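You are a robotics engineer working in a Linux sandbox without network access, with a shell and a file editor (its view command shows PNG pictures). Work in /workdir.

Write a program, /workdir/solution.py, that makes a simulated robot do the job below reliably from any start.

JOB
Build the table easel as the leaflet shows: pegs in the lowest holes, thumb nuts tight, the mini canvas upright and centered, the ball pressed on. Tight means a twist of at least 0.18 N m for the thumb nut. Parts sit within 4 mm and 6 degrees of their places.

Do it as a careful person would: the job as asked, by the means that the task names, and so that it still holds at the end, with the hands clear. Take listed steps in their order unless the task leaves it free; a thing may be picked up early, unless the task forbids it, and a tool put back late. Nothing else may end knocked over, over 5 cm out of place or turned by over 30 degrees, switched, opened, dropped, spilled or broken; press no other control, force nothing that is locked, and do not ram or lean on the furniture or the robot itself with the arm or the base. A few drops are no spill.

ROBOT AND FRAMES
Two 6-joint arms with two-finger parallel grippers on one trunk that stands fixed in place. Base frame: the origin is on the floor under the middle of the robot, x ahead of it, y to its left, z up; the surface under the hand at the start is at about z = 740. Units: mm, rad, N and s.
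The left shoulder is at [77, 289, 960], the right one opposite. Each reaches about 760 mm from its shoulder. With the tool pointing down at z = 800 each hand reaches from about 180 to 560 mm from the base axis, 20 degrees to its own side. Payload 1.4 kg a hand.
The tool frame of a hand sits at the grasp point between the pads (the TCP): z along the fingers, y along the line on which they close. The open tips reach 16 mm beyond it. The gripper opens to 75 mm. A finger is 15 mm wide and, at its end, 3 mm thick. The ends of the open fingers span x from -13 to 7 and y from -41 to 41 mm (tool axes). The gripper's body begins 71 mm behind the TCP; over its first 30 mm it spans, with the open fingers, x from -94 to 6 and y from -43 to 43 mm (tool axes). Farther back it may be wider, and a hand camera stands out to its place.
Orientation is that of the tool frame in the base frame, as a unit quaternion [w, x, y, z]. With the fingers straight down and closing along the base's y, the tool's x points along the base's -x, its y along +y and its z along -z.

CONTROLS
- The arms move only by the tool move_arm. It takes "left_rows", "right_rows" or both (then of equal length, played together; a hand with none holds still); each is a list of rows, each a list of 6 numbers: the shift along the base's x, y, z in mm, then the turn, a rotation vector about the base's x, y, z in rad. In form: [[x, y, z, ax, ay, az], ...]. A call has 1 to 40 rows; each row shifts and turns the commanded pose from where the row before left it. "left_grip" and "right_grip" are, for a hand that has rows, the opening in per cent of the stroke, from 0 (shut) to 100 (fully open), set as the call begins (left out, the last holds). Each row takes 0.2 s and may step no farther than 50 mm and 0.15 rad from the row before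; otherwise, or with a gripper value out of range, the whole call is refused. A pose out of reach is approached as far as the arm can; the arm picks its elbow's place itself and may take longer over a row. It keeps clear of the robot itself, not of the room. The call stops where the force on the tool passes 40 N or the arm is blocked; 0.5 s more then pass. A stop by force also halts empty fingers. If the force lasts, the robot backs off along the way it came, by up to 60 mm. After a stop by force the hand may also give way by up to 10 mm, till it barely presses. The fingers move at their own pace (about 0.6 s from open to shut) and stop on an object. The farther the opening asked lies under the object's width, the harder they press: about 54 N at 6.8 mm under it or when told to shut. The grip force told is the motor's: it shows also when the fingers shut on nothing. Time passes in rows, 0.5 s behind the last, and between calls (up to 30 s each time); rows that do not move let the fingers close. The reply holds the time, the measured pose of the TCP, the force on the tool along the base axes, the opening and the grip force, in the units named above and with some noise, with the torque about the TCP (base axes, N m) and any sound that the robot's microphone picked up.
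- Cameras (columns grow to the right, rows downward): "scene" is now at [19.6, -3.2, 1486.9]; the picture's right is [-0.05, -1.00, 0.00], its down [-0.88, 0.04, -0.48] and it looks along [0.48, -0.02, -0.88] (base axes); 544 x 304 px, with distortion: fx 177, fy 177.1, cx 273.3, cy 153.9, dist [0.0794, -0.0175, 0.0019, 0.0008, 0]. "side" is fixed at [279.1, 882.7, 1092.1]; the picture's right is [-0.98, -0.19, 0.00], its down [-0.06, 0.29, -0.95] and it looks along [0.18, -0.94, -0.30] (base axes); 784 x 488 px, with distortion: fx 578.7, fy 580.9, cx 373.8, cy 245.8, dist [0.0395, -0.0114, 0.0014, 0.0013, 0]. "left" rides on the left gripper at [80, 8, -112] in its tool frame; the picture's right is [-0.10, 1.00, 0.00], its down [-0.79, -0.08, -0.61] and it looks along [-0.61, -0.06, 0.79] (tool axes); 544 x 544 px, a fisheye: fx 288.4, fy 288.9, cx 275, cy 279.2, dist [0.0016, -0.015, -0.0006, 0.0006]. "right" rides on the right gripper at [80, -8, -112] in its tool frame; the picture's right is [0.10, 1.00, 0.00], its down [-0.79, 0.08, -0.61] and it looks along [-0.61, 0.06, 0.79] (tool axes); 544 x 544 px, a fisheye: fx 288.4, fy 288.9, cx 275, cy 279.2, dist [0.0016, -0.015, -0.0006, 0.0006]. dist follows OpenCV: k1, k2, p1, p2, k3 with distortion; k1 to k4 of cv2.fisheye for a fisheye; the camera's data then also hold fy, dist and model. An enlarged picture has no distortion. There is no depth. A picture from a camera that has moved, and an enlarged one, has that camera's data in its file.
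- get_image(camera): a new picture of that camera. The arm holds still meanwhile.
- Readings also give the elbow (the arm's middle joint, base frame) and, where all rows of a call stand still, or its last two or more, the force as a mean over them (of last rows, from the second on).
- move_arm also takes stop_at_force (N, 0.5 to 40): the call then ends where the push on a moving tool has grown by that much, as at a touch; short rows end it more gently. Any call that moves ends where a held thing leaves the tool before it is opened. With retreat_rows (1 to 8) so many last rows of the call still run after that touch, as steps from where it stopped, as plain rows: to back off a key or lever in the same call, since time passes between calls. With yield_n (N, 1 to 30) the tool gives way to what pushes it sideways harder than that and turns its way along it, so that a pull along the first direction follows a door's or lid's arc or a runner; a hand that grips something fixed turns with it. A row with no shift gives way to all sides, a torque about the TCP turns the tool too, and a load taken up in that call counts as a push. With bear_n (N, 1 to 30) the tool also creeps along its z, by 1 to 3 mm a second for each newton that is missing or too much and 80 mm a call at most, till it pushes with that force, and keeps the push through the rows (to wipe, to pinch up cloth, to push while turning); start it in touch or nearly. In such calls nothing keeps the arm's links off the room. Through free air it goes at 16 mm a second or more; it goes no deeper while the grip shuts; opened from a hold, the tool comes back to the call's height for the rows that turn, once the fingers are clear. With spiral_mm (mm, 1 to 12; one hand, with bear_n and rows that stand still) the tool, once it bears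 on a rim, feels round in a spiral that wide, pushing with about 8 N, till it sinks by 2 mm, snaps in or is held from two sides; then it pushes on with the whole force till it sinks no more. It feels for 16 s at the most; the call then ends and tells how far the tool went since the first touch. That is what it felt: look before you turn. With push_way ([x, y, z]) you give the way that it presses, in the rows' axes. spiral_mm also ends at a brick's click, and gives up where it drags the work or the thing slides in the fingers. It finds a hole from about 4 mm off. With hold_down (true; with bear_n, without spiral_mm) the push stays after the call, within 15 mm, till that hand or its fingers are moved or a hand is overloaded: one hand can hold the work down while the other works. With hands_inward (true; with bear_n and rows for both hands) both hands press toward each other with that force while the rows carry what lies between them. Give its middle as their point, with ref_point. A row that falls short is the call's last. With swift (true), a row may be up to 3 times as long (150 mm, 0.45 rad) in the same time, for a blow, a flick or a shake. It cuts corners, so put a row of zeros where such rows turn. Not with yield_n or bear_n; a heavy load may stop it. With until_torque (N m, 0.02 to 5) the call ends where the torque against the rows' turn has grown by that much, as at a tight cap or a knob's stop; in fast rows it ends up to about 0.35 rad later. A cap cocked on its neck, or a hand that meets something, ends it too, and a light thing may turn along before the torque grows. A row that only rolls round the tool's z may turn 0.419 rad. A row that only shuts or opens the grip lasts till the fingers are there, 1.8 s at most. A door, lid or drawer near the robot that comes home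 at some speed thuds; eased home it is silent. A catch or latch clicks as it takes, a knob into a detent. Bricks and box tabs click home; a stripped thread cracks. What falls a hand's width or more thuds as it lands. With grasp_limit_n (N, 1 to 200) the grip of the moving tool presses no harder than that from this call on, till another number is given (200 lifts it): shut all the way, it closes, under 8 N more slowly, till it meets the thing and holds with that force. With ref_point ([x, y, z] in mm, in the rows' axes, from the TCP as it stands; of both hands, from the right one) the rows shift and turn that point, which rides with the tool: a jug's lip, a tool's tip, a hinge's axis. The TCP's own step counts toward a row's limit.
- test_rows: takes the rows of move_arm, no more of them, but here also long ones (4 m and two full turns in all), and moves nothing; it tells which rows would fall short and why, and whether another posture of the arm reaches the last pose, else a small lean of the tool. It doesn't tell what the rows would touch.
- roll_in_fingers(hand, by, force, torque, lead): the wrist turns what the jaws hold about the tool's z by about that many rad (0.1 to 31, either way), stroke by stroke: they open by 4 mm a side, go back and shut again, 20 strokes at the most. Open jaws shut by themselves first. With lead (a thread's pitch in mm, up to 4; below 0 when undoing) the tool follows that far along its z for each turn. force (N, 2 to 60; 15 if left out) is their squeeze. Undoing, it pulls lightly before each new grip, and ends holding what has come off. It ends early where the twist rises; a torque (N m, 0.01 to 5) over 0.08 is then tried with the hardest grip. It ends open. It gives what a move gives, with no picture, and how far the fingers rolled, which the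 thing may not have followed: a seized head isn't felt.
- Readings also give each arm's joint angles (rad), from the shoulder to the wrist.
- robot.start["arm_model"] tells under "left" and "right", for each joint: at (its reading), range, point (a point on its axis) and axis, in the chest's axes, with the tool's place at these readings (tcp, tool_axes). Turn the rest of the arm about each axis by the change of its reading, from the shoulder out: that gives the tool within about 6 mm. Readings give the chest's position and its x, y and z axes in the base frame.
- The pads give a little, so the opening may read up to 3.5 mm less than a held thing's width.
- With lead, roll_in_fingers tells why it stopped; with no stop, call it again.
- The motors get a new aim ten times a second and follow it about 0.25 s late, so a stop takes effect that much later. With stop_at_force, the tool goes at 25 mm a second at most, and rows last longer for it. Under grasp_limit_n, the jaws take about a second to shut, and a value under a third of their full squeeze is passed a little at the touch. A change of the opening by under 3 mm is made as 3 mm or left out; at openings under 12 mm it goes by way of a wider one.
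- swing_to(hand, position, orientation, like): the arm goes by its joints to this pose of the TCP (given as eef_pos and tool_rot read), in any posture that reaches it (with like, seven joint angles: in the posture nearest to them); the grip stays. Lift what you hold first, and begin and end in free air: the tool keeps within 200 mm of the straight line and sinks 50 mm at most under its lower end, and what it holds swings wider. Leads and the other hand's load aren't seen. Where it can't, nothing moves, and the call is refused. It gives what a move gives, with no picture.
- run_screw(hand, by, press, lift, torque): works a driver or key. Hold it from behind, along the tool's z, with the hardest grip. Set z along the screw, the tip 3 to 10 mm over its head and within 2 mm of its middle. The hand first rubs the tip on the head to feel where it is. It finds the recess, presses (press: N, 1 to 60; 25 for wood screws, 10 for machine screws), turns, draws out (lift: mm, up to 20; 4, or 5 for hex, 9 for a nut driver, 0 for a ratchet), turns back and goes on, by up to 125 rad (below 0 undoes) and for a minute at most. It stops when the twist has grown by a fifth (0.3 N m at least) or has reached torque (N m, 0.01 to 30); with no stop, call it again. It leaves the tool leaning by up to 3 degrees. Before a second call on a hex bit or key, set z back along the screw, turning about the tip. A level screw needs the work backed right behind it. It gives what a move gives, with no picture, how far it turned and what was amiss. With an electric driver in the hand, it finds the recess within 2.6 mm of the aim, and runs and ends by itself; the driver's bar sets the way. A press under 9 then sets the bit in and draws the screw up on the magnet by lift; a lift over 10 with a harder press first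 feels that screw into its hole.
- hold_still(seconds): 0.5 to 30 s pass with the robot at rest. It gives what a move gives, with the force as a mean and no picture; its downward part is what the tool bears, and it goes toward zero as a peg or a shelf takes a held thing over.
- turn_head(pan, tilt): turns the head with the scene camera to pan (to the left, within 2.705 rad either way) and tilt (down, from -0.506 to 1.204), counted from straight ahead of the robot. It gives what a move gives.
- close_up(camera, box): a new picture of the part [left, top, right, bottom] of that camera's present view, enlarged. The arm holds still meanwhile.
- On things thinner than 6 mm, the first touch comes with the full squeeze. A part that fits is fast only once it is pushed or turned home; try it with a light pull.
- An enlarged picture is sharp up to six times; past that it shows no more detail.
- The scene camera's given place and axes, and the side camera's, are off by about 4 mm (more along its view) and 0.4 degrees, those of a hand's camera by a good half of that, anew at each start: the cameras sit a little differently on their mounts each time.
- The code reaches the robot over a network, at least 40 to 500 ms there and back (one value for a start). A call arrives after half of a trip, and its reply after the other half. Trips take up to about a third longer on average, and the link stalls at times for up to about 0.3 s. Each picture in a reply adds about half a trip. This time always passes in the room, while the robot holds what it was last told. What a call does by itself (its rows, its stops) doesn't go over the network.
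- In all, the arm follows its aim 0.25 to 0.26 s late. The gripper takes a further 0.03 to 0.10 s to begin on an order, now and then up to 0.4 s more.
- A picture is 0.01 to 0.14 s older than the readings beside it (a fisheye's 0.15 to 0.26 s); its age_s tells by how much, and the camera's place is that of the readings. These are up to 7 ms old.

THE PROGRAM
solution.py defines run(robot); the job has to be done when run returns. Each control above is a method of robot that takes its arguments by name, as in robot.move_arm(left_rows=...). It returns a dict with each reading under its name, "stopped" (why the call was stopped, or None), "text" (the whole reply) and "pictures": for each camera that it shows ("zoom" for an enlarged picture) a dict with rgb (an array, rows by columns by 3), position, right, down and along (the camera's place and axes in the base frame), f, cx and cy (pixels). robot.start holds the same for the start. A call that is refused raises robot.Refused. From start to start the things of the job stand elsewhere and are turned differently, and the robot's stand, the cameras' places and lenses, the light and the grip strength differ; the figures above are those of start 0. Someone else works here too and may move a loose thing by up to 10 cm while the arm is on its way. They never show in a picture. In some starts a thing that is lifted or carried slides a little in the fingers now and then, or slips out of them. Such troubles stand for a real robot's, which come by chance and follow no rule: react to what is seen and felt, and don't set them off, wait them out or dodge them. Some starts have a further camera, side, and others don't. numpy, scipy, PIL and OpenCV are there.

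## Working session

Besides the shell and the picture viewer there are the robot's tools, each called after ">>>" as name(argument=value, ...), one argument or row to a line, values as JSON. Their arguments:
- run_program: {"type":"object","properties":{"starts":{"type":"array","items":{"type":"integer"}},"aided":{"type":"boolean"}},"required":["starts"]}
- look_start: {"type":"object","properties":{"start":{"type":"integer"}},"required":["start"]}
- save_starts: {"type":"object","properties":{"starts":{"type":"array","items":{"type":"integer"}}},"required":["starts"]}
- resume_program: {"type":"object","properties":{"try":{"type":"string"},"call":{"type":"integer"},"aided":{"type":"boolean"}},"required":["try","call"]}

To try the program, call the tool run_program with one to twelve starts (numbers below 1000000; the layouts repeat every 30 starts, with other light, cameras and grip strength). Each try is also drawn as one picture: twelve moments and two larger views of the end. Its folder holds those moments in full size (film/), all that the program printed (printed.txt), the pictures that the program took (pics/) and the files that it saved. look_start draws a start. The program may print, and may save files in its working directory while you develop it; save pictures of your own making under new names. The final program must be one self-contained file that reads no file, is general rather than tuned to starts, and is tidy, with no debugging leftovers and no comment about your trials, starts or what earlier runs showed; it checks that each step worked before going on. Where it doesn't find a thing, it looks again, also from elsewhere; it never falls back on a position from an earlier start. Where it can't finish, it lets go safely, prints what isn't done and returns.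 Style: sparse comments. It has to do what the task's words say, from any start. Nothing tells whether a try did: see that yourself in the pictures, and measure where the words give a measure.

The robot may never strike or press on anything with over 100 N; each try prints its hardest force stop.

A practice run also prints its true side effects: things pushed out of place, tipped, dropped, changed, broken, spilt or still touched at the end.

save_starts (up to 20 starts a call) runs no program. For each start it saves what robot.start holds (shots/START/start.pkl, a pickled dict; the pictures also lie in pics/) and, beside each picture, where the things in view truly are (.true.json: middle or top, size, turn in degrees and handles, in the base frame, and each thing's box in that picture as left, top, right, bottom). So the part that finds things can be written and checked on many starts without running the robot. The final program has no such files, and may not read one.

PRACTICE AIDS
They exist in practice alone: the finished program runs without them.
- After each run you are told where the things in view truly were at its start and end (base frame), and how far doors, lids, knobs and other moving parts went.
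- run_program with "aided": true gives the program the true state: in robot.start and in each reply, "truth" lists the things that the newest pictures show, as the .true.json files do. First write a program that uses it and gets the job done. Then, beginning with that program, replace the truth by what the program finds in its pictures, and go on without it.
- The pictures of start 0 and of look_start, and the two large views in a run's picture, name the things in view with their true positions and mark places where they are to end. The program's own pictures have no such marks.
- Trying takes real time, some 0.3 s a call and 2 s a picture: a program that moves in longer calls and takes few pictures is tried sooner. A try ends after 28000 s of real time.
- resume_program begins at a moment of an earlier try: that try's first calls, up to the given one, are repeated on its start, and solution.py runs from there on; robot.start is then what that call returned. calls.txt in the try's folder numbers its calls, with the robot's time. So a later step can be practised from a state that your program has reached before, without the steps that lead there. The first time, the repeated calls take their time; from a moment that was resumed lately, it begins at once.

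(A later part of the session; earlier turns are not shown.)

```bash
cd /workdir && cat src/f_fit.py src/g_arm.py
```

```text
# ---------------------------------------------------------------- fitting shapes to pictures

class Node:
    """A frame hung on a parent. play (6 x k) spans its uncertain shift and turn about `pivot`, in its own axes."""

    def __init__(self, T, parent=None, shape=None, play=None, pivot=None):
        self.T, self.parent, self.shape = np.array(T, float), parent, shape
        self.loosen(play, pivot)

    def loosen(self, play=None, pivot=None):
        play = np.zeros(6) if play is None else np.asarray(play, float)
        if play.ndim == 1:
            play = np.diag(play * MM_DEG)[:, play > 0]
        self.play, self.pivot = play, np.zeros(3) if pivot is None else np.asarray(pivot, float)
        self.x = np.zeros(play.shape[1])
        return self

    def start_at(self, T):
        """Moves the node as near to the local pose T as its play allows."""
        D = inv(self.T) @ T
        d = np.r_[apply(D, self.pivot) - self.pivot, rotvec(D[:3, :3])]
        self.x = np.clip(np.linalg.lstsq(self.play / MM_DEG[:, None], d / MM_DEG, rcond=None)[0], -3, 3)

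    def local(self):
        if not self.x.size:
            return self.T
        d = self.play @ self.x
        R = rot(d[3:])
        return self.T @ pose(d[:3] + self.pivot - R @ self.pivot, R)

    def world(self):
        return self.local() if self.parent is None else self.parent.world() @ self.local()

    def ancestry(self):
        return [self] + ([] if self.parent is None else self.parent.ancestry())

    def put(self, T, parent=None, play=None):
        self.T, self.parent = np.array(T, float), parent
        return self.loosen(play, None if self.shape is None else self.shape.centre)


def first_hit(bodies, C, rays):
    """What rays from the camera C meet first: distance, normal (camera axes) and tint."""
    dist, normal, tint = np.full(len(rays), np.inf), np.zeros((len(rays), 3)), np.full(len(rays), GREY)
    for body in bodies:
        M = inv(body.world()) @ C
        own = rays @ M[:3, :3].T
        to = body.shape.centre - M[:3, 3]
        k = np.flatnonzero(to @ to - np.maximum(own @ to, 0) ** 2 < body.shape.radius ** 2)
        if k.size:
            d, n, t = body.shape.cast(M[:3, 3], own[k])
            closer = d < dist[k]
            k = k[closer]
            dist[k], normal[k], tint[k] = d[closer], n[closer] @ M[:3, :3], t[closer]
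    return dist, normal, tint


class Trace:
    """Points on the visible edges of one body in one view, and the picture's edges near each of them."""

    def __init__(self, view, body, bodies, reach, most=420):
        self.view, self.body, self.hung_on = view, body, body.ancestry() + view.node.ancestry()
        shape, C = body.shape, view.node.world()
        M = inv(C) @ body.world()
        a, b = shape.verts[shape.edges[:, 0]], shape.verts[shape.edges[:, 1]]
        to_eye = inv(M)[:3, 3] - (a + b) / 2
        to_eye /= norm(to_eye, axis=1, keepdims=True)
        facing = np.einsum("ijk,ik->ij", shape.sides, to_eye)
        fronts = (facing > 0).sum(1)
        live = np.where(shape.kinds == RIM, facing[:, 0] > 0.15, np.where(shape.kinds == SHARP, fronts > 0, fronts == 1))
        e = np.flatnonzero(live)
        steps = np.maximum(1, (norm(b[e] - a[e], axis=1) / 0.5).astype(int))
        part = (np.arange(steps.sum()) - np.repeat(np.cumsum(steps) - steps, steps) + 0.5) / np.repeat(steps, steps)
        e, steps = np.repeat(e, steps), np.repeat(steps, steps)
        P = a[e] + (b[e] - a[e]) * part[:, None]
        Pc = apply(M, P)
        uv = view.pixels(Pc)
        along = view.pixels(apply(M, P + (b[e] - a[e]) / steps[:, None])) - uv
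        length = norm(along, axis=1)
        ok = (Pc[:, 2] > 0.35 * norm(Pc, axis=1)) & (uv > 4).all(1) & (uv < (view.w - 5, view.h - 5)).all(1)
        run = np.cumsum(length * ok)
        self.pace = max(2.5, run[-1] / most) if run.size else 2.5
        k = np.flatnonzero(np.diff(np.floor(run / self.pace), prepend=0) > 0)
        e, P, Pc, uv, part = e[k], P[k], Pc[k], uv[k], part[k]
        along = along[k] / length[k, None]
        across = along[:, ::-1] * (-1, 1)

        depth = norm(Pc, axis=1)
        rays = np.vstack([Pc / depth[:, None], view.rays(uv - 1.2 * across), view.rays(uv + 1.2 * across)])
        dist, normal, tint = (v.reshape(3, len(P), *v.shape[1:]) for v in first_hit(bodies, C, rays))
        rim = shape.kinds[e] == RIM
        self.colour = CHROMA[tint[2]] - CHROMA[tint[1]]
        self.shade = (tint[1] == BLACK) * 1.0 - (tint[2] == BLACK)
        inward = view.pixels(apply(M, P + 0.1 * shape.sides[e, 1])) - uv
        self.shade[rim] = -np.sign((inward * across).sum(1))[rim]
        self.colour[rim] = 0
        crease = (normal[1] * normal[2]).sum(1) < 0.85
        step = np.abs(np.minimum(dist[1], 1e4) - np.minimum(dist[2], 1e4)) > 6 + 8 * depth / view.f[0]
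        self.worth = np.where(rim | (tint[1] != tint[2]), 1.0, np.where(crease, 0.6, 0.3 * step))
        clear = (dist[0] > depth - 0.8) & (np.minimum(dist[1], dist[2]) > depth - 3 - 10 * depth / view.f[0])
        k = np.flatnonzero(clear & (self.worth > 0))
        self.edge, self.part, self.P, self.uv, self.across = e[k], part[k], P[k], uv[k], across[k]
        self.colour, self.shade, self.worth = self.colour[k], self.shade[k], self.worth[k]
        self.scale, self.curved = view.f[0] / depth[k], shape.kinds[e[k]] == ROUND
        self.at, self.score = np.zeros((len(k), 5)), np.zeros((len(k), 5))
        if k.size:
            self._search(along[k], reach)

    def _search(self, along, reach):
        s = np.arange(-2 * int(reach + 4), 2 * int(reach + 4) + 1) * 0.5
        path = self.uv[:, None] + s[None, :, None] * self.across[:, None]
        rgb = sum(cv2.remap(self.view.smooth, (path + t * along[:, None]).astype(np.float32), None, cv2.INTER_LINEAR,
                            borderMode=cv2.BORDER_REPLICATE) for t in (-1.3, 0, 1.3)) / 3
        slope = norm(ndimage.gaussian_filter1d(rgb, 1.5, axis=1, order=1), axis=2)
        total = rgb.sum(2) + 24
        chroma = np.stack([rgb[..., 0] - rgb[..., 2], rgb[..., 0] - rgb[..., 1]], -1) / total[..., None]
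        d_light = np.log(np.roll(total, -3, 1) / np.roll(total, 3, 1))
        d_chroma = np.roll(chroma, -4, 1) - np.roll(chroma, 4, 1)
        size = (self.colour ** 2).sum(1)[:, None]
        match = (d_chroma * self.colour[:, None]).sum(2) / np.maximum(size, 1e-6)
        plain = np.where(self.shade[:, None] == 0, np.abs(d_light) / 0.2, d_light * self.shade[:, None] / 0.3)
        plain = np.clip(plain, 0, 1)
        score = np.where(size > 0.02, np.clip(2.0 * match, 0, 1) * 0.85 + 0.15 * plain * (match > -0.1), 0.8 * plain)
        score = np.maximum(score, 0.75 * plain * self.curved[:, None])
        left, right = np.roll(slope, 1, 1), np.roll(slope, -1, 1)
        peak = (slope > left) & (slope >= right) & (slope > 0.7) & (np.abs(s) <= reach)
        score = score * peak * np.sqrt(slope / ndimage.maximum_filter1d(slope + 1e-6, 9, axis=1))
        best = np.argsort(-score * (1 - 0.3 * np.abs(s) / reach), axis=1)[:, :5]
        fine = s + 0.25 * (left - right) / np.minimum(left - 2 * slope + right, -1e-6)
        self.at, self.score = np.take_along_axis(fine, best, 1), np.take_along_axis(score, best, 1)

    def tally(self, longest=np.inf):
        """How much of the edges, up to some length, was found and how much was expected."""
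        ends = self.body.shape.verts[self.body.shape.edges[self.edge]]
        w = self.worth ** 2 * self.pace * (norm(ends[:, 0] - ends[:, 1], axis=1) < longest)
        return np.array([w @ np.minimum(self.hit / 0.6, 1), w.sum()])

    def offsets(self):
        M = inv(self.view.node.world()) @ self.body.world()
        return ((self.view.pixels(apply(M, self.P)) - self.uv) * self.across).sum(1)


class Fit:
    """Moves the loose nodes until the targets' edges lie on the edges in the views."""

    def __init__(self, views, targets, others=(), reach=6.0, rounds=3):
        bodies = list(targets) + [b for b in others if b not in targets]
        chained = [n for b in list(targets) + [v.node for v in views] for n in b.ancestry()]
        self.nodes = [n for n in dict.fromkeys(chained) if n.x.size]
        self.cuts = np.cumsum([0] + [n.x.size for n in self.nodes])
        self.cov = np.eye(self.cuts[-1])
        for i in range(rounds):
            self.traces = []
            for v in views:
                for b in targets:
                    far = norm(apply(b.world(), b.shape.centre) - v.node.world()[:3, 3])
                    span = float(np.clip(reach * 0.35 ** i * v.f[0] / far, 3, 60))
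                    t = Trace(v, b, bodies, span)
                    t.span = span
                    if len(t.P):
                        self.traces.append(t)
            if self.traces:
                self._solve(i == 0)

    def _put(self, x):
        for n, a, b in zip(self.nodes, self.cuts, self.cuts[1:]):
            n.x = x[a:b].copy()

    def _solve(self, wide):
        def stack(f):
            return np.concatenate([f(t) for t in self.traces])

        x0 = np.concatenate([np.zeros(0)] + [n.x for n in self.nodes])
        at, score, worth = stack(lambda t: t.at), stack(lambda t: t.score), stack(lambda t: t.worth)
        span = stack(lambda t: np.full(len(t.P), t.span))
        floor = stack(lambda t: np.maximum(0.6, 0.14 * t.scale))
        weight = worth * stack(lambda t: np.minimum(1.0, t.pace / t.scale / 3) * 0.5)
        J = np.zeros((len(at), len(x0)))
        for node, first in zip(self.nodes, self.cuts):
            for i in range(node.x.size):
                node.x[i] += 1e-3
                J[:, first + i] = stack(lambda t: t.offsets() * 1e3 if node in t.hung_on else np.zeros(len(t.P)))
                node.x[i] -= 1e-3

        def agreement(d, sigma):
            r = at - (J @ d)[:, None]
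            return r, score * np.exp(-0.5 * (r / sigma[:, None]) ** 2)

        def settle(d, spreads):
            H = np.eye(len(x0))
            for spread in spreads:
                sigma = np.maximum(span * spread, floor)
                r, p = agreement(d, sigma)
                p = p / (p.sum(1, keepdims=True) + 0.15) * (weight / sigma ** 2)[:, None]
                H = (J.T * p.sum(1)) @ J + np.eye(len(x0))
                d = d + np.linalg.solve(H, J.T @ (p * r).sum(1) - x0 - d)
            merit = 2 * weight @ agreement(d, 1.5 * floor)[1].max(1, initial=0) - 0.5 * (x0 + d) @ (x0 + d)
            return merit, d, H

        tries = [settle(np.zeros(len(x0)), np.geomspace(top, 0.02, 14)) for top in (0.6, 0.3, 0.12)]
        if wide and len(x0):
            rng = np.random.default_rng(0)
            seeds = rng.normal(size=(200, len(x0))) * rng.uniform(0.3, 1.5, (200, 1))
            seeds /= np.maximum(1, np.sqrt(((seeds @ J.T / span) ** 2).mean(1)) / 0.6)[:, None]
            rank = [weight @ agreement(d, np.maximum(0.15 * span, floor))[1].max(1) for d in seeds]
            tries += [settle(seeds[i], np.geomspace(0.2, 0.02, 12)) for i in np.argsort(rank)[-8:]]
        _, d, H = max(tries, key=lambda t: t[0])
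        self._put(x0 + d)
        self.cov = np.linalg.inv(H)
        hit, i = agreement(d, 1.8 * floor)[1].max(1, initial=0), 0
        for t in self.traces:
            t.hit, i = hit[i:i + len(t.P)], i + len(t.P)

    def tally(self, body, longest=np.inf):
        return sum((t.tally(longest) for t in self.traces if t.body is body), np.zeros(2))

    def quality(self, body, longest=np.inf):
        found, expected = self.tally(body, longest)
        return found / (expected + 8)

    def support(self, body):
        """The share of a body's edges that were found in the view that agrees least."""
        return min((np.divide(*t.tally() + 15) for t in self.traces if t.body is body), default=0)

    def likeness(self, body):
        """A quality that gives holes and ends more say, to tell a part from its mirror image."""
        return self.quality(body) + 0.5 * self.quality(body, 26)

    def own_cov(self, node):
        a = self.cuts[self.nodes.index(node)]
        return self.cov[a:a + node.x.size, a:a + node.x.size]

    def keep(self, node):
        """Makes the fitted pose, and what is left of its uncertainty, the node's new starting point."""
        play = node.play @ np.linalg.cholesky(self.own_cov(node))
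        node.T = node.local()
        node.loosen(play, node.pivot)


# ---------------------------------------------------------------- an arm and the errors of its readings

# Shift and turn of the arm's foot and of its tool, joint offsets, and joint sag per N m.
ERROR_MEAN = np.r_[np.zeros(18), np.array([0, 0.03, 0.02, 0.33, 1.1, 0]) * DEG]
ERROR_SPREAD = np.r_[(12, 6, 6, 1, 1.5, 1.5) * MM_DEG, (1.3, 1.3, 1.3, 0.3, 0.3, 1) * MM_DEG,
                     np.array([1.3, 1, 0.7, 4.5, 1.3, 1.3, 0, 0.03, 0.04, 0.12, 0.25, 0]) * DEG]
SCATTER = np.diag(((0.6, 0.6, 0.6, 0.12, 0.12, 0.15) * MM_DEG) ** 2)
BACKLASH = 0.11 * DEG
LINK_WEIGHTS = np.array([14.4, 9.6, 4.6, 3.9, 6.9])
PARKED = np.array([-0.7, 0, 1.5, 1.4, 1.57, 0])
STILL = [0.0] * 6
OCTAHEDRON = np.vstack([np.eye(3), -np.eye(3)])


def weight_torques(hand, q):
    P, A, T = chain(hand, q)
    centres = np.concatenate([(P[..., 1:4, :] + P[..., 2:5, :]) / 2, P[..., 4:5, :], apply(T, [(-40, 0, -80)])], -2)
    carried = np.triu(np.ones((6, 5)), -1) * LINK_WEIGHTS
    lever = (carried @ centres - carried.sum(1)[:, None] * P) / 1000
    return lever[..., 0] * A[..., 1] - lever[..., 1] * A[..., 0]


class Arm:
    """Moves one arm in true coordinates; its error model is learnt from what its camera sees."""

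    def __init__(self, robot, hand):
        self.robot, self.hand = robot, hand
        self.x, self.cov, self.sightings = np.zeros(24), np.eye(24), []
        self.foot, self.tip, self.offset, self.sag = self._unpack(self.x)
        self.bias, self.bias_at, self.slack, self.q_read = np.zeros(6), np.zeros(6), 0.0, None
        self.tool, self.held = Node(np.eye(4)), None
        self.fingers, self.body = Node(np.eye(4), self.tool), Node(np.eye(4), self.tool, HAND_BODY)
        self.take(robot.start)
        self.aim, self.aim_votes = self.read, 5
        self.full_view = View(robot.start["pictures"][hand])
        self.lens = Node(inv(self.read) @ self.full_view.T, self.tool, play=[2, 2, 3.3, 0.25, 0.25, 0.25])
        self.full_view.node = self.lens

    def _unpack(self, x):
        p, root = ERROR_MEAN + ERROR_SPREAD * x, shift(60, 300 * SIDE[self.hand], 960)
        return root @ pose(p[:3], rot(p[3:6])) @ inv(root), pose(p[6:9], rot(p[9:12])), p[12:18], p[18:]

    def model(self, q_read, x):
        foot, tip, offset, sag = self._unpack(x)
        return foot @ chain(self.hand, q_read + offset + sag * weight_torques(self.hand, q_read))[2] @ tip

    def slopes(self, q_read):
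        T = self.model(q_read, self.x)
        return np.stack([gap_between(T, self.model(q_read, self.x + 1e-3 * e)) * 1e3 for e in np.eye(24)], -1)

    def links(self, q):
        P, A, T = chain(self.hand, q)
        return apply(self.foot, P), A @ self.foot[:3, :3].T, self.foot @ T @ self.tip

    def joints(self, T):
        """True joint angles for true tool poses, and the room left to the limits."""
        return joints_for(self.hand, inv(self.foot) @ T @ inv(self.tip), self.offset)

    def _bias(self, q):
        return self.bias * math.exp(-((q - self.bias_at) ** 2).sum() / 0.5)

    def _locate(self):
        self.q = self.q_read + self.offset + self.sag * weight_torques(self.hand, self.q_read)
        self.q[0] += self.slack
        self.T = stepped(self.links(self.q)[2], self._bias(self.q))
        self.tool.put(self.T)

    def take(self, reply):
        self.read = from_reading(reply[self.hand + "_eef_pos"], reply[self.hand + "_tool_rot"])
        q = joints_for(self.hand, self.read)[0]
        if self.q_read is not None:
            self.slack = float(np.clip(self.slack - (q[0] - self.q_read[0]), -BACKLASH, BACKLASH))
        self.q_read = q
        self._locate()
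        self.gap = reply[self.hand + "_finger_gap"]
        self.stopped = reply["stopped"] or ("out of reach" if "out of reach" in reply["text"] else None)
        self.force = np.array(reply.get(self.hand + "_mean force", reply[self.hand + "_wrist_force"]))
        self.fingers.shape = finger_shape(self.gap)
        return reply

    def snap(self, points=None):
        """A picture from the hand, enlarged around the given points; the tool is left loose for fitting."""
        box = points is not None and self.full_view.box_around(apply(inv(self.lens.world()), points))
        if box:
            view = View(self.robot.close_up(camera=self.hand, box=box)["pictures"]["zoom"])
        else:
            view = View(self.robot.get_image(camera=self.hand)["pictures"][self.hand])
        view.node = self.lens
        self.loosen()
        return view

    def loosen(self):
        J, own = self.slopes(self._q_taut()), np.kron(np.eye(2), self.T[:3, :3].T)
        self.tool.put(self.T, play=own @ np.linalg.cholesky(J @ self.cov @ J.T + 2 * SCATTER))

    def _q_taut(self):
        return self.q_read + self.slack * np.eye(6)[0]

    def learn(self, fit, lasting=True):
        """Takes over the tool pose found by a fit, and refines the error model with it."""
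        T, tool = self.tool.world(), self.tool
        if lasting:
            inverse = np.linalg.inv(fit.own_cov(tool))
            spread = np.linalg.inv(inverse - 0.98 * np.eye(6))
            play = np.kron(np.eye(2), tool.T[:3, :3]) @ tool.play
            weight = np.linalg.inv(np.linalg.cholesky(play @ spread @ play.T + SCATTER))
            self.sightings.append((self._q_taut(), stepped(tool.T, play @ spread @ inverse @ tool.x), weight))
            self._refit()
        self.bias = np.zeros(6)
        self._locate()
        self.bias, self.bias_at = gap_between(self.T, T), self.q
        self._locate()

    def _refit(self):
        q, seen, weight = (np.array(v) for v in zip(*self.sightings))
        for _ in range(3):
            r = (weight @ gap_between(self.model(q, self.x), seen)[..., None])[..., 0]
            trust = 1 / np.sqrt(1 + (r ** 2).sum(1) / 30)
            trust[-1] = max(trust[-1], len(q) < 4)
            J, r = (weight @ self.slopes(q) * trust[:, None, None]).reshape(-1, 24), (r * trust[:, None]).ravel()
            self.cov = np.linalg.inv(J.T @ J + np.eye(24))
            self.x = self.x + self.cov @ (J.T @ r - self.x)
        self.foot, self.tip, self.offset, self.sag = self._unpack(self.x)

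    def _rows(self, qs):
        q_read = qs - self.offset - self.sag * weight_torques(self.hand, qs - self.offset)
        slack, last = self.slack, self.q[0]
        for q, row in zip(qs, q_read):
            slack, last = float(np.clip(slack - 2 * (q[0] - last), -BACKLASH, BACKLASH)), q[0]
            row[0] -= slack
        poses = np.concatenate([self.aim[None], chain(self.hand, q_read)[2]])
        rows = []
        for d in gap_between(poses[:-1], poses[1:]):
            n = int(max(norm(d[:3]) / 45, norm(d[3:]) / 0.14)) + 1
            rows += [list(d / n)] * n
        return rows

    def play(self, rows, gap=None, trust=0.15, pushing=None, **options):
        """Runs rows and tracks where the command brings the arm to rest.

        trust is the weight of the last reading, which tells nothing along a direction of pushing.
        """
        if gap is not None:
            options[self.hand + "_grip"] = float(np.clip(gap / 0.75, 0, 100))
        for i in range(0, len(rows), 40):
            reply = self.take(self.robot.move_arm(**{self.hand + "_rows": rows[i:i + 40]}, **options))
            if self.stopped or "bear_n" in options:
                self.lose_aim()
                return reply
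            for row in rows[i:i + 40]:
                self.aim = stepped(self.aim, np.array(row))
        if trust and np.any(rows):
            self.aim_votes += 1
            d = gap_between(self.aim, self.read)
            if pushing is not None:
                d[:3] -= (d[:3] @ pushing) * pushing
            self.aim = stepped(self.aim, d * max(trust, 1 / self.aim_votes))
        return reply

    def lose_aim(self):
        self.aim, self.aim_votes = self.read, 0

    def follow(self, corners, gap=None):
        qs, last = [], self.q
        for q in corners:
            n = int(np.abs(q - last).max() / 0.07) + 2
            ease = np.linspace(0, 1, n + 1)[1:]
            qs += [last + (q - last) * (0.5 * t + 0.5 * t * t * (3 - 2 * t)) for t in ease] + [q]
            last = q
        return self.play(self._rows(np.array(qs)) + [STILL], gap)

    def trace(self, poses, rest=2, wait=0, **options):
        """Moves through true tool poses, with rows of standing still before and after."""
        poses = np.array([stepped(P, -self._bias(q)) for P, q in zip(poses, self.joints(poses)[0])])
        return self.play([STILL] * wait + self._rows(self.joints(poses)[0]) + [STILL] * rest, **options)

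    def slide(self, T, step=12.0, rest=2, **options):
        d = gap_between(self.T, T)
        return self.trace(line(self.T, T, int(max(norm(d[:3]), 300 * norm(d[3:])) / step) + 1)[1:], rest, **options)

    def set_gap(self, gap, **options):
        return self.play([STILL] * 4, gap, **options)
```

```bash
cd /workdir && cat src/h_plan.py src/i_grips.py src/i_plot.py
```

```text
# ---------------------------------------------------------------- room to move

FAR = 45.0
PLATFORM = Node(np.eye(4), shape=Shape(BLACK).box((-100, 170), (-440, 440), (790, 860))
                .box((-80, 40), (-50, 50), (860, 1600)).done())
LIMB_RADII = np.r_[np.full(6, 55.0), np.linspace(52, 42, 7), 38, 38]
BULK_POINTS = np.array([(-44, 0, -130), (-44, 0, -70), (-10, 0, -15), (88, 0, -117), (35, 0, -122)], float)
BULK_RADII = np.array([45.0, 72, 52, 26, 22])


def limb_balls(arm, P, A):
    upper, fore = np.linspace(0, 1, 7)[:6, None], np.linspace(0, 1, 7)[:, None]
    return np.concatenate([P[:, 1:2] * (1 - upper) + P[:, 2:3] * upper, P[:, 2:3] * (1 - fore) + P[:, 3:4] * fore,
                           P[:, 4:5], P[:, 4:5] + 60 * SIDE[arm.hand] * A[:, 4:5]], 1)


def ball_gaps(a, ra, b, rb):
    return (norm(a[:, :, None] - b[:, None], axis=-1) - ra[:, None] - rb).min((1, 2))


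def cloud_gaps(points, radii, T, bodies):
    """The least distance between the bodies and a cloud of balls carried along the poses T."""
    best, middle = np.full(len(T), FAR), (points.min(0) + points.max(0)) / 2
    size, centres = (norm(points - middle, axis=1) + radii).max(), apply(T, [middle])[:, 0]
    for body in bodies:
        back, shape = inv(body.world()), body.shape
        c = apply(back, centres)
        near = np.flatnonzero(norm(np.maximum(0, np.maximum(shape.low - c, c - shape.high)), axis=1) < size + FAR)
        for k in batches(len(near), 100000 // len(points)):
            own = apply(back @ T[near[k]], points)
            boxed = np.maximum(shape.low - own, own - shape.high)
            boxed = np.maximum(np.maximum(boxed[..., 0], boxed[..., 1]), boxed[..., 2]) - radii
            i, j = np.nonzero(boxed < FAR)
            if i.size:
                exact = np.maximum(shape.distance(own[i, j]) - radii[j], boxed[i, j])
                np.minimum.at(best, near[k[i]], exact)
    return best


def table_gaps(points, radii, T):
    return (T[:, 2, :3] @ points.T - radii).min(1) + T[:, 2, 3] - TABLE


def hand_gaps(T, gap, bodies, tip_grace=0.0):
    points = HAND_POINTS + np.outer(HAND_SLIDE * gap, EY)
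    best = cloud_gaps(points, HAND_RADII, T, bodies)
    return np.minimum(best, table_gaps(points, HAND_RADII - tip_grace * (points[:, 2] > -12), T))


def part_gaps(kind, T, bodies, table=True):
    points = CLOUDS[kind]
    best = cloud_gaps(points, np.zeros(len(points)), T, bodies)
    return np.minimum(best, table_gaps(points, 0, T)) if table else best


class Space:
    """What one arm has to keep clear of, as it is now or with the given opening and load."""

    def __init__(self, arm, other, bodies, gap, load=None, other_q=None):
        self.arm, self.gap, self.load = arm, gap, load
        self.bodies = [b for b in bodies if b is not arm.held] + [PLATFORM]
        self.other = None
        if other is not None:
            P, A, T = other.links(other.q[None] if other_q is None else other_q)
            self.other = np.concatenate([limb_balls(other, P, A), apply(T, BULK_POINTS)], 1).reshape(1, -1, 3)
            self.other_radii = np.tile(np.r_[LIMB_RADII, BULK_RADII], len(T)) + 15

    def limbs(self, q):
        P, A, T = self.arm.links(q)
        balls, bulk = limb_balls(self.arm, P, A), apply(T, BULK_POINTS)
        best = np.minimum((balls[..., 2] - LIMB_RADII).min(1) - TABLE,
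                          ball_gaps(bulk, BULK_RADII, balls[:, :10], LIMB_RADII[:10]))
        for body in self.bodies:
            own = apply(inv(body.world()), balls[:, 3:])
            boxed = norm(np.maximum(0, np.maximum(body.shape.low - own, own - body.shape.high)), axis=-1)
            if (boxed - LIMB_RADII[3:]).min() < FAR:
                exact = np.maximum(body.shape.distance(own.reshape(-1, 3)).reshape(boxed.shape), boxed)
                best = np.minimum(best, (exact - LIMB_RADII[3:]).min(1))
        if self.other is not None:
            best = np.minimum(best, ball_gaps(np.concatenate([balls, bulk], 1), np.r_[LIMB_RADII, BULK_RADII],
                                              self.other, self.other_radii))
        if self.load is not None:
            points = apply(T @ self.load[1], CLOUDS[self.load[0]][::6])
            best = np.minimum(best, ball_gaps(points, np.zeros(points.shape[1]), balls[:, :13], LIMB_RADII[:13]))
            if self.other is not None:
                best = np.minimum(best, ball_gaps(points, np.zeros(points.shape[1]), self.other, self.other_radii))
        return best

    def gaps(self, q):
        T = self.arm.links(q)[2]
        best = np.minimum(self.limbs(q), hand_gaps(T, self.gap, self.bodies))
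        if self.load is not None:
            best = np.minimum(best, part_gaps(self.load[0], T @ self.load[1], self.bodies))
        return best

    def route(self, goal, margin=25.0, effort=400):
        """Corners of a joint path to the goal; the margin shrinks only near its two ends."""
        ends = np.array([self.arm.q, goal])
        spare = self.gaps(ends) - 1.5

        def free(a, b):
            q = a + (b - a) * np.linspace(0, 1, int(np.abs(b - a).max() / 0.03) + 2)[1:, None]
            need = np.minimum(margin, (spare + 70 * norm(q[:, None] - ends, axis=-1)).min(1))
            return all((self.gaps(q[k::4]) >= need[k::4]).all() for k in (2, 0, 1, 3) if k < len(q))

        if free(*ends):
            return [goal]
        rng = np.random.default_rng(0)
        low, high = Q_LOW + self.arm.offset + 0.08, Q_HIGH + self.arm.offset - 0.08
        low[2] = 0.55
        trees = [[(ends[0], None)], [(ends[1], None)]]
        for i in range(effort):
            side = i % 2
            aim = ends[0] + rng.uniform() * (goal - ends[0]) + rng.normal(size=6) * rng.uniform(0.15, 0.9)
            aim[1] -= 0.25 * rng.uniform()
            aim = np.clip(aim, low, high)
            twig = min(trees[side], key=lambda t: norm(t[0] - aim))
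            aim = twig[0] + (aim - twig[0]) * min(1.0, rng.uniform(0.3, 1.5) / norm(aim - twig[0]))
            if not free(twig[0], aim):
                continue
            trees[side].append((aim, twig))
            meet = min(trees[1 - side], key=lambda t: norm(t[0] - aim))
            if free(aim, meet[0]):
                halves = [[], []]
                for half, twig in ((halves[side], trees[side][-1]), (halves[1 - side], meet)):
                    while twig is not None:
                        half.append(twig[0])
                        twig = twig[1]
                corners, path = halves[0][::-1] + halves[1], [0]
                while path[-1] < len(corners) - 1:
                    at = path[-1]
                    path.append(next(j for j in range(len(corners) - 1, at, -1)
                                     if j == at + 1 or free(corners[at], corners[j])))
                return [corners[j] for j in path[1:]]
        return None


# ---------------------------------------------------------------- where parts are held and where they go

PAD = 8.0
ALL_ROUND = [rot(EZ * a) @ EY for a in np.arange(12) * math.pi / 12]

# Pad point, closing direction, width and dislike, all in the part's own axes.
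GRIPS = {
    "base": [(apply(BEAM, (x, 0, -9)), BEAM[:3, 1], 34, abs(x) / 30) for x in (-35, 0, 35)]
    + [((k * 94, 15, 13), EX, 22, 4) for k in (-1, 1)] + [((0, 68.5, 12), EY, 22, 4)],
    "upright": [((0, 0, z), y, 16, (z - 72) / 60) for z in (72, 95, 125) for y in (EX, EY)],
    "peg": [((0, 0, z), y, 14, 0) for z in (3, 6.5) for y in ALL_ROUND[::2]] + [((0, 0, 19), EZ, 38, 3)],
    "ledge": [((x, 0, 12), EY, 56, (x / 36) ** 2) for x in (-90, -44, 0, 44, 90)]
    + [((x, 15, 10), EZ, 20, 2) for x in (-40, 0, 40)],
    "rail": [((x, 0, 8), y, w, abs(x) / 30) for x in (-55, -25, 0, 25, 55) for y, w in ((EY, 29), (EZ, 16))],
    "nut": [((0, 0, z), y, 26, (11 - z) / 2) for z in (7, 11) for y in ALL_ROUND] + [((0, 0, 7), EZ, 14, 2)],
    "mast": [((0, 0, z), y, w, abs(z - 128) / 60) for z in (128, 185, 210) for y, w in ((EX, 22), (EY, 12))],
    "canvas": [((x, 0, 133), EY, 18, abs(x) / 35) for x in (-80, -55, -33, 0, 33, 55, 80)],
    "clamp": [((0, y, 19), EX, 50, (y / 24) ** 2) for y in (-23, -12, 0, 12, 23)]
    + [((x, 0, 19), EY, 58, 1 + abs(x) / 18) for x in (-18, 0, 18)] + [((0, -12, 17), EZ, 20, 2)],
    "ball": [((0, 0, 11), y, 26, 0) for y in ALL_ROUND],
}


def clears_table(T):
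    behind_tips = HAND_POINTS[:, 2] < -12
    return table_gaps(HAND_POINTS[behind_tips], HAND_RADII[behind_tips], T) > 3


def grips_for(thing, rough):
    """Tool poses in the part's axes as the fingers come in and once they are shut, with widths and dislikes."""
    T = thing.world()
    down, found = -T[2, :3], []
    skews, pitches = [(0, 0)], np.arange(-8, 9) * 7.5
    if rough:
        pitches = np.r_[pitches, np.outer((-1, 1), (41, 47.5, 50, 55)).ravel()]
        skews += [(k * a, 0) for k in (-1, 1) for a in (12, 24, 32, 40)[:4 if thing.kind == "canvas" else 2]]
        skews += [(0, k * 22) for k in (-1, 1) if thing.kind != "canvas"]
    for point, y, width, dislike in GRIPS[thing.kind]:
        if abs(down @ y) > 0.3:
            continue
        z = unit(down - (down @ y) * np.asarray(y))
        for pitch in pitches * DEG:
            for k in (-1, 1):
                shut = frame(point, rot(np.asarray(y) * pitch) @ z, k * np.asarray(y))
                for lean, twist in skews:
                    skew = pose(R=rot(np.cross(y, z) * lean * DEG) @ rot(z * twist * DEG))
                    coming = shift(*point) @ skew @ inv(shift(*point)) @ shut
                    found.append((coming, shut, width, dislike + abs(pitch) + (abs(lean) + abs(twist)) / 5))
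    if not found:
        raise Trouble(f"the {thing.kind} lies so that it can't be taken")
    coming, shut, width, dislike = (np.array(v) for v in zip(*found))
    tips = [(x, y, PAD) for x in (-6, 6) for y in (-1, 1)] * np.c_[np.ones(len(width)), width / 2 + 6,
                                                                   np.ones(len(width))][:, None]
    lowest = apply(T @ coming, tips)[..., 2].min(1) - TABLE
    back = np.maximum(0, 2 - lowest) / np.maximum(-(T @ coming)[:, 2, 2], 0.1)
    for G in (coming, shut):
        G[:, :3, 3] -= G[:, :3, 2] * (PAD + back[:, None])
    ok = (back < 9) & clears_table(T @ coming)
    return coming[ok], shut[ok], width[ok], (dislike + back / 4)[ok]


# How far beside its mouth a part still goes in, and how far it may stand out once it is home.
CAPTURE = dict(upright=1.7, peg=1.3, ledge=2, rail=1.1, nut=1, mast=2.5, canvas=1.6, clamp=2, ball=1.2)
HIGHEST = dict(upright=1.6, peg=1.9, ledge=2, rail=1.6, nut=2.5, mast=2, canvas=2.2, clamp=2.5, ball=2.5)


class Seat:
    """A part's place on the easel: its equivalent poses in the beam's axes, and the straight way in.

    mouths are the distances from the seat at which its leading point (beam axes, when seated) enters something;
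    play is how loosely it sits, about that point; tell is how far from there a camera best sees whether it is home.
    """

    def __init__(self, kind, T, turns, lead, mouths, play, travel=None, out=EZ, side=0):
        self.kind, self.lead, self.mouths, self.play = kind, np.array(lead, float), mouths, play
        self.travel, self.out, self.side, self.capture = travel or mouths[0], out, side, CAPTURE[kind]
        self.span, self.tell = 110 if kind in ("ledge", "rail", "canvas") else 0, 230 if kind == "mast" else 10
        self.details = (-SOCKET_X, SOCKET_X) if kind == "rail" else ()
        self.poses = np.array([T @ turn(EZ, 2 * math.pi * i / turns) for i in range(turns)])
        stops = np.linspace(0, self.travel + 8, max(4, int(self.travel / 22) + 1))
        self.ways = np.stack([moved(self.poses, out * s) for s in stops], 1)

    def runs(self, shut, width):
        """The different runs of the tool (beam axes) for these grips, a grip of each, and the run by grip and pose."""
        grip, way = np.indices((len(shut), len(self.poses))).reshape(2, -1)
        first, which = distinct(np.c_[(self.poses[way] @ shut[grip]).reshape(-1, 16), width[grip]])
        return self.ways[way[first]] @ shut[grip[first], None], grip[first], which.reshape(len(shut), -1)


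def easel_seats():
    hole, shoulder, stud, dowel = (z - SOCKET_DEPTH for z in (42, 148.4, 176, 256))
    ledge, rail_top, foot = hole + 7, shoulder + 16, -SOCKET_DEPTH
    sides = list(enumerate((-SOCKET_X, SOCKET_X)))
    return ([Seat("upright", shift(x, 0, foot), 2, (x, 0, foot), [SOCKET_DEPTH], (0.15, 0.15, 0.4, 0.7, 0.7, 1), side=i)
             for i, x in sides]
            + [Seat("peg", shift(x, -21.2, hole) @ turn(EX, -math.pi / 2), 36, (x, 16.8, hole), [24.8],
                    (0.3, 0.3, 1.5, 1.5, 1.5, 0), out=-EY, side=i) for i, x in sides]
            + [Seat("ledge", shift(0, -LEDGE_HOLES, ledge), 1, (0, 0, ledge), [shoulder - ledge],
                    (0.7, 0.7, 0.7, 2.5, 0.4, 0.5), stud - ledge),
               Seat("rail", shift(0, 0, shoulder), 2, (0, 0, shoulder), [stud - shoulder], (1.2, 1.5, 0.4, 1, 0.3, 0.7))]
            + [Seat("nut", shift(x, 0, rail_top), 24, (x, 0, rail_top), [stud - rail_top], (1, 1.5, 1.5, 1, 1, 0), side=i)
               for i, x in sides]
            + [Seat("mast", shift(0, 0, foot), 2, (0, 0, foot), [z - foot for z in (rail_top, ledge + 20, 0)],
                    (0.2, 0.2, 0.5, 0.6, 0.5, 0.8)),
               Seat("canvas", shift(0, -25.7, ledge + 12), 1, (0, -25.7, ledge + 12), [8], (2, 1.5, 0.6, 2, 0.3, 0.7)),
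               Seat("clamp", shift(0, -CLAMP_HOLE, ledge + 155), 1, (0, 0, ledge + 162), [dowel - 8.5 - ledge - 162, 7],
                    (1.5, 2, 1.5, 2, 1, 2), dowel - ledge - 155),
               Seat("ball", shift(0, 0, dowel - 8.5), 24, (0, 0, dowel - 8.5), [8.5], (1.5, 2, 1.5, 0, 0, 0))])


SEATS = easel_seats()


# ---------------------------------------------------------------- finding things on the table

CELL, CORNER = 1.5, np.array([120.0, -620.0])
GROUND = np.dstack(np.meshgrid(CORNER[0] + CELL * np.arange(560), CORNER[1] + CELL * np.arange(940), TABLE,
                               indexing="ij")).astype(np.float32)
HUES = {WOOD: (8, 28), BRASS: (8, 29), BROWN: (28, 39), RED: (39, 62), BLUE: (-178, -145)}
KIT = dict(base=1, ledge=1, rail=1, clamp=1, upright=2, mast=1, nut=2, ball=1, peg=2, block=1, canvas=1)

# The turns in which each part can rest on the table, the usual one first.
AS_IS, OVER, ON_BACK, ON_FRONT = (turn(EX, a * DEG) for a in (0, 180, -90, 90))
ON_SIDE = turn(EY, 90 * DEG)
RESTS = dict(upright=[ON_BACK, ON_SIDE], peg=[ON_BACK, AS_IS], ledge=[AS_IS, OVER, ON_BACK, ON_FRONT],
             rail=[AS_IS, ON_BACK], nut=[AS_IS, OVER, ON_BACK], mast=[ON_BACK, ON_SIDE], canvas=[AS_IS, ON_BACK, ON_FRONT],
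             clamp=[AS_IS, OVER, ON_BACK, ON_FRONT, ON_SIDE, OVER @ ON_SIDE])


def on_table(kind, T):
    shape = SHAPES[kind]
    return moved(T, (*-apply(T, shape.centre)[:2], TABLE - apply(T, shape.verts)[:, 2].min()))


def resting(kind):
    return [shift(z=TABLE)] if kind == "base" else [on_table(kind, R) for R in RESTS.get(kind, [AS_IS])]


def grown(mask, cells):
    return cv2.dilate(mask.astype(np.uint8), cv2.getStructuringElement(cv2.MORPH_ELLIPSE, (2 * cells + 1,) * 2)) > 0


def closed(mask, cells):
    return ~grown(~grown(mask, cells), cells)


class Plot:
    """Pictures from one camera position, laid flat on the table and sorted by colour."""

    def __init__(self, views):
        self.views, self.eye = views, views[0].node.world()[:3, 3]
        rgb, self.unknown = np.zeros(GROUND.shape, np.float32), np.ones(GROUND.shape[:2], bool)
        for view in views:
            own = apply(inv(view.node.world()), GROUND.reshape(-1, 3)).reshape(GROUND.shape)
            uv = view.pixels(own).astype(np.float32)
            inside = ((uv > 0) & (uv < (view.w - 1, view.h - 1))).all(2) & (own[..., 2] > 0.3 * norm(own, axis=2))
            rgb[inside] = cv2.remap(view.smooth, uv, None, cv2.INTER_LINEAR)[inside]
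            self.unknown &= ~inside
        middle = ~self.unknown & (np.abs(GROUND[..., 0] - 470) < 160) & (np.abs(GROUND[..., 1] - 100) < 500)
        dull = rgb[middle & (np.ptp(rgb, axis=2) < 0.25 * rgb.max(2)) & (rgb.max(2) > 50)]
        rgb = cv2.GaussianBlur(rgb, (3, 3), 0.6) / (np.median(dull, 0) if len(dull) else 120)
        a, b = ((rgb[..., 0] - rgb[..., k]) / (rgb.sum(2) + 0.2) for k in (2, 1))
        vivid, hue, light = np.hypot(a, b), np.arctan2(b, a) / DEG, rgb.mean(2)
        self.tinted = {t: (vivid > 0.11) & (hue > low) & (hue < high) for t, (low, high) in HUES.items()}
        self.tinted[WHITE] = (vivid < 0.11) & (light > 1.33)
        self.tinted[BLACK] = light < 0.33
        self.grey = (vivid < 0.045) & (light > 0.78) & (light < 1.25)

    def cells(self, points):
        """Where points show on the plot, as column and row."""
        scale = (self.eye[2] - TABLE) / np.maximum(self.eye[2] - points[..., 2:], 20)
        return ((self.eye[:2] + (points[..., :2] - self.eye[:2]) * scale - CORNER) / CELL)[..., ::-1]

    def outline(self, hulls, T, size=GROUND.shape[:2], origin=0, step=1):
        mask = np.zeros(size, np.uint8)
        for hull in hulls:
            corners = ((self.cells(apply(T, hull)) - origin) / step * 8).round().astype(np.int32)
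            cv2.fillConvexPoly(mask, cv2.convexHull(corners), 1, shift=3)
        return mask > 0

    def cover(self, body, margin=2):
        self.unknown |= grown(self.outline(body.shape.hulls, body.world()), margin)

    def table_limits(self):
        """The x of the table's near edge, and the y of its right and left edges."""
        def run_end(share, start, way):
            bare = np.r_[share[start::way], 0] > 0.12
            return start + way * bare.argmin()

        near = run_end(self.grey[:, 180:720].mean(1), 230, -1)
        across = self.grey[near + 6:near + 260].mean(0)
        return CORNER[0] + CELL * near, *(CORNER[1] + CELL * run_end(across, 420, way) for way in (-1, 1))

    def leaflet(self):
        """A wedge behind the lower edge of the large white sheet."""
        _, labels, stats, _ = cv2.connectedComponentsWithStats(closed(self.tinted[WHITE] & ~self.unknown, 2).astype(np.uint8))
        if len(stats) < 2 or stats[1:, 4].max() < 2500:
            return None
        hull = cv2.convexHull(np.argwhere(labels == 1 + stats[1:, 4].argmax()).astype(np.int32))
        corners = CORNER + CELL * cv2.approxPolyDP(hull, 6, True)[:, 0]
        a, b = max(zip(corners, np.roll(corners, 1, 0)), key=lambda e: abs(e[0][1] - e[1][1]) - 0.8 * (e[0][0] + e[1][0]))
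        along = unit(np.r_[b - a, 0])
        back = np.cross(along, EZ) * np.sign(along[1])
        ends = [np.r_[p, TABLE] + along * k for p, k in ((a, -12), (b, 12))]
        return Node(np.eye(4), shape=Shape(WHITE).solid([p + back * d + EZ * z for p in ends
                                                         for d, z in ((-3, 0), (135, 275), (230, 0))]).done())

    def matches(self, hulls, rest, patch):
        """Poses in which the hulls' outline agrees with the patch, with scores of up to 1, the best first."""
        patch = closed(patch & ~self.unknown, 2)
        points = np.vstack(hulls)
        centre = (points.min(0) + points.max(0)) / 2
        radius, height = norm(points - centre, axis=1).max(), apply(rest, centre)[2]
        rest = moved(rest, -apply(rest, centre) * (1, 1, 0))
        step, found = 2 if radius > 60 else 1, []
        layers = [np.where(self.unknown, 0, np.where(patch, 1, np.where(self.tinted[BLACK], 0.3, -1))), patch]
        layers = [cv2.blur(m.astype(np.float32), (step, step))[::step, ::step] for m in layers]
        area = self.outline(hulls, shift(450) @ rest).sum()
        _, _, stats, middles = cv2.connectedComponentsWithStats(patch.astype(np.uint8))
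        blobs = np.flatnonzero(stats[1:, 4] > 0.3 * area) + 1
        for i in sorted(blobs, key=lambda i: abs(math.log(stats[i, 4] / area)))[:5]:
            xy = self.eye[:2] + (CORNER + CELL * middles[i, ::-1] - self.eye[:2]) * (self.eye[2] - height) / (
                self.eye[2] - TABLE)
            for yaw in np.linspace(0, 2 * math.pi, int(np.clip(radius / 4, 6, 30)) * 4, endpoint=False):
                found.append(self._slide(hulls, shift(*xy) @ turn(EZ, yaw) @ rest, height, layers, stats[i], step))
            if max(score for score, _ in found) > 0.8:
                break
        return sorted(found, key=lambda f: -f[0])

    def _slide(self, hulls, T, height, layers, stats, step):
        """Slides one outline over one blob."""
        spread = self.cells(apply(T, np.vstack(hulls))) / step
        origin = np.floor(spread.min(0)) - 4
        size = np.minimum(np.ceil(spread.max(0)) + 5 - origin, 500).astype(int)
        body = self.outline(hulls, T, size[::-1], origin * step, step)
        ring = grown(body, 4 // step + 1) & ~grown(body, 1)
        spare = np.maximum(size - stats[2:4] // step, 0) + 3
        low, span = stats[:2] // step - spare, stats[2:4] // step + 2 * spare
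        window = np.float32([[1, 0, -low[0]], [0, 1, -low[1]]])
        inside, around = (cv2.matchTemplate(cv2.warpAffine(layer, window, tuple(span)), np.float32(m), cv2.TM_CCORR) / max(1, m.sum())
                          for layer, m in zip(layers, (body, ring)))
        _, score, _, at = cv2.minMaxLoc(inside - 0.8 * around)
        d = (low + at - origin)[::-1] * step * CELL * (self.eye[2] - height) / (self.eye[2] - TABLE)
        return score, moved(T, (*d, 0))

    def find(self, kind, others):
        """The best likeness of a part among the patches that nothing explains yet, checked against the edges."""
        shape, tried = SHAPES[kind], []
        hulls = [h for h, tint in zip(shape.hulls, shape.tints) if tint == shape.tint]
        patch = self.tinted[shape.tint] | (self.tinted[BLUE] | self.tinted[BLACK]) * (kind == "canvas")
        for i, rest in enumerate(resting(kind)):
            found, poses = self.matches(hulls, rest, patch), []
            for score, T in found:
                if score > max(0.35, found[0][0] - 0.15) and len(poses) < 4 and not any(alike(kind, T, P) for P in poses):
                    poses.append(T)
                    thing = new_thing(kind, T, 3, 350 / shape.radius)
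                    Fit(self.views, [thing], others, 9, 1)
                    fit = Fit(self.views, [thing], others, 4, 2)
                    log("   try", kind, i, round(score, 2), T[:2, 3], round(yaw_of(T) / DEG), round(fit.likeness(thing), 2))
                    if fit.quality(thing) > 0.5:
                        tried.append((fit.likeness(thing) + score / 2 + 0.06 * (i == 0), thing))
        if tried:
            return new_thing(kind, max(tried, key=lambda t: t[0])[1].world(), 4, 0.7)
        return None

    def share(self, body, mask):
        """How much of the body's outline is in the mask."""
        return mask[self.outline(body.shape.hulls, body.world())].mean()


def alike(kind, A, B):
    """Whether two poses of a part differ by little, or only by a turn that leaves it the same."""
    if norm(apply(A, SHAPES[kind].centre) - apply(B, SHAPES[kind].centre)) > 12:
        return False
    same = (A[:3, :3] * B[:3, :3]).sum(0)
    same[0] = abs(same[0]) if kind in ("rail", "block", "upright", "mast") else same[0]
    return same[2] > 0.85 and (kind in ("peg", "nut", "ball") or same[0] > 0.85)
```

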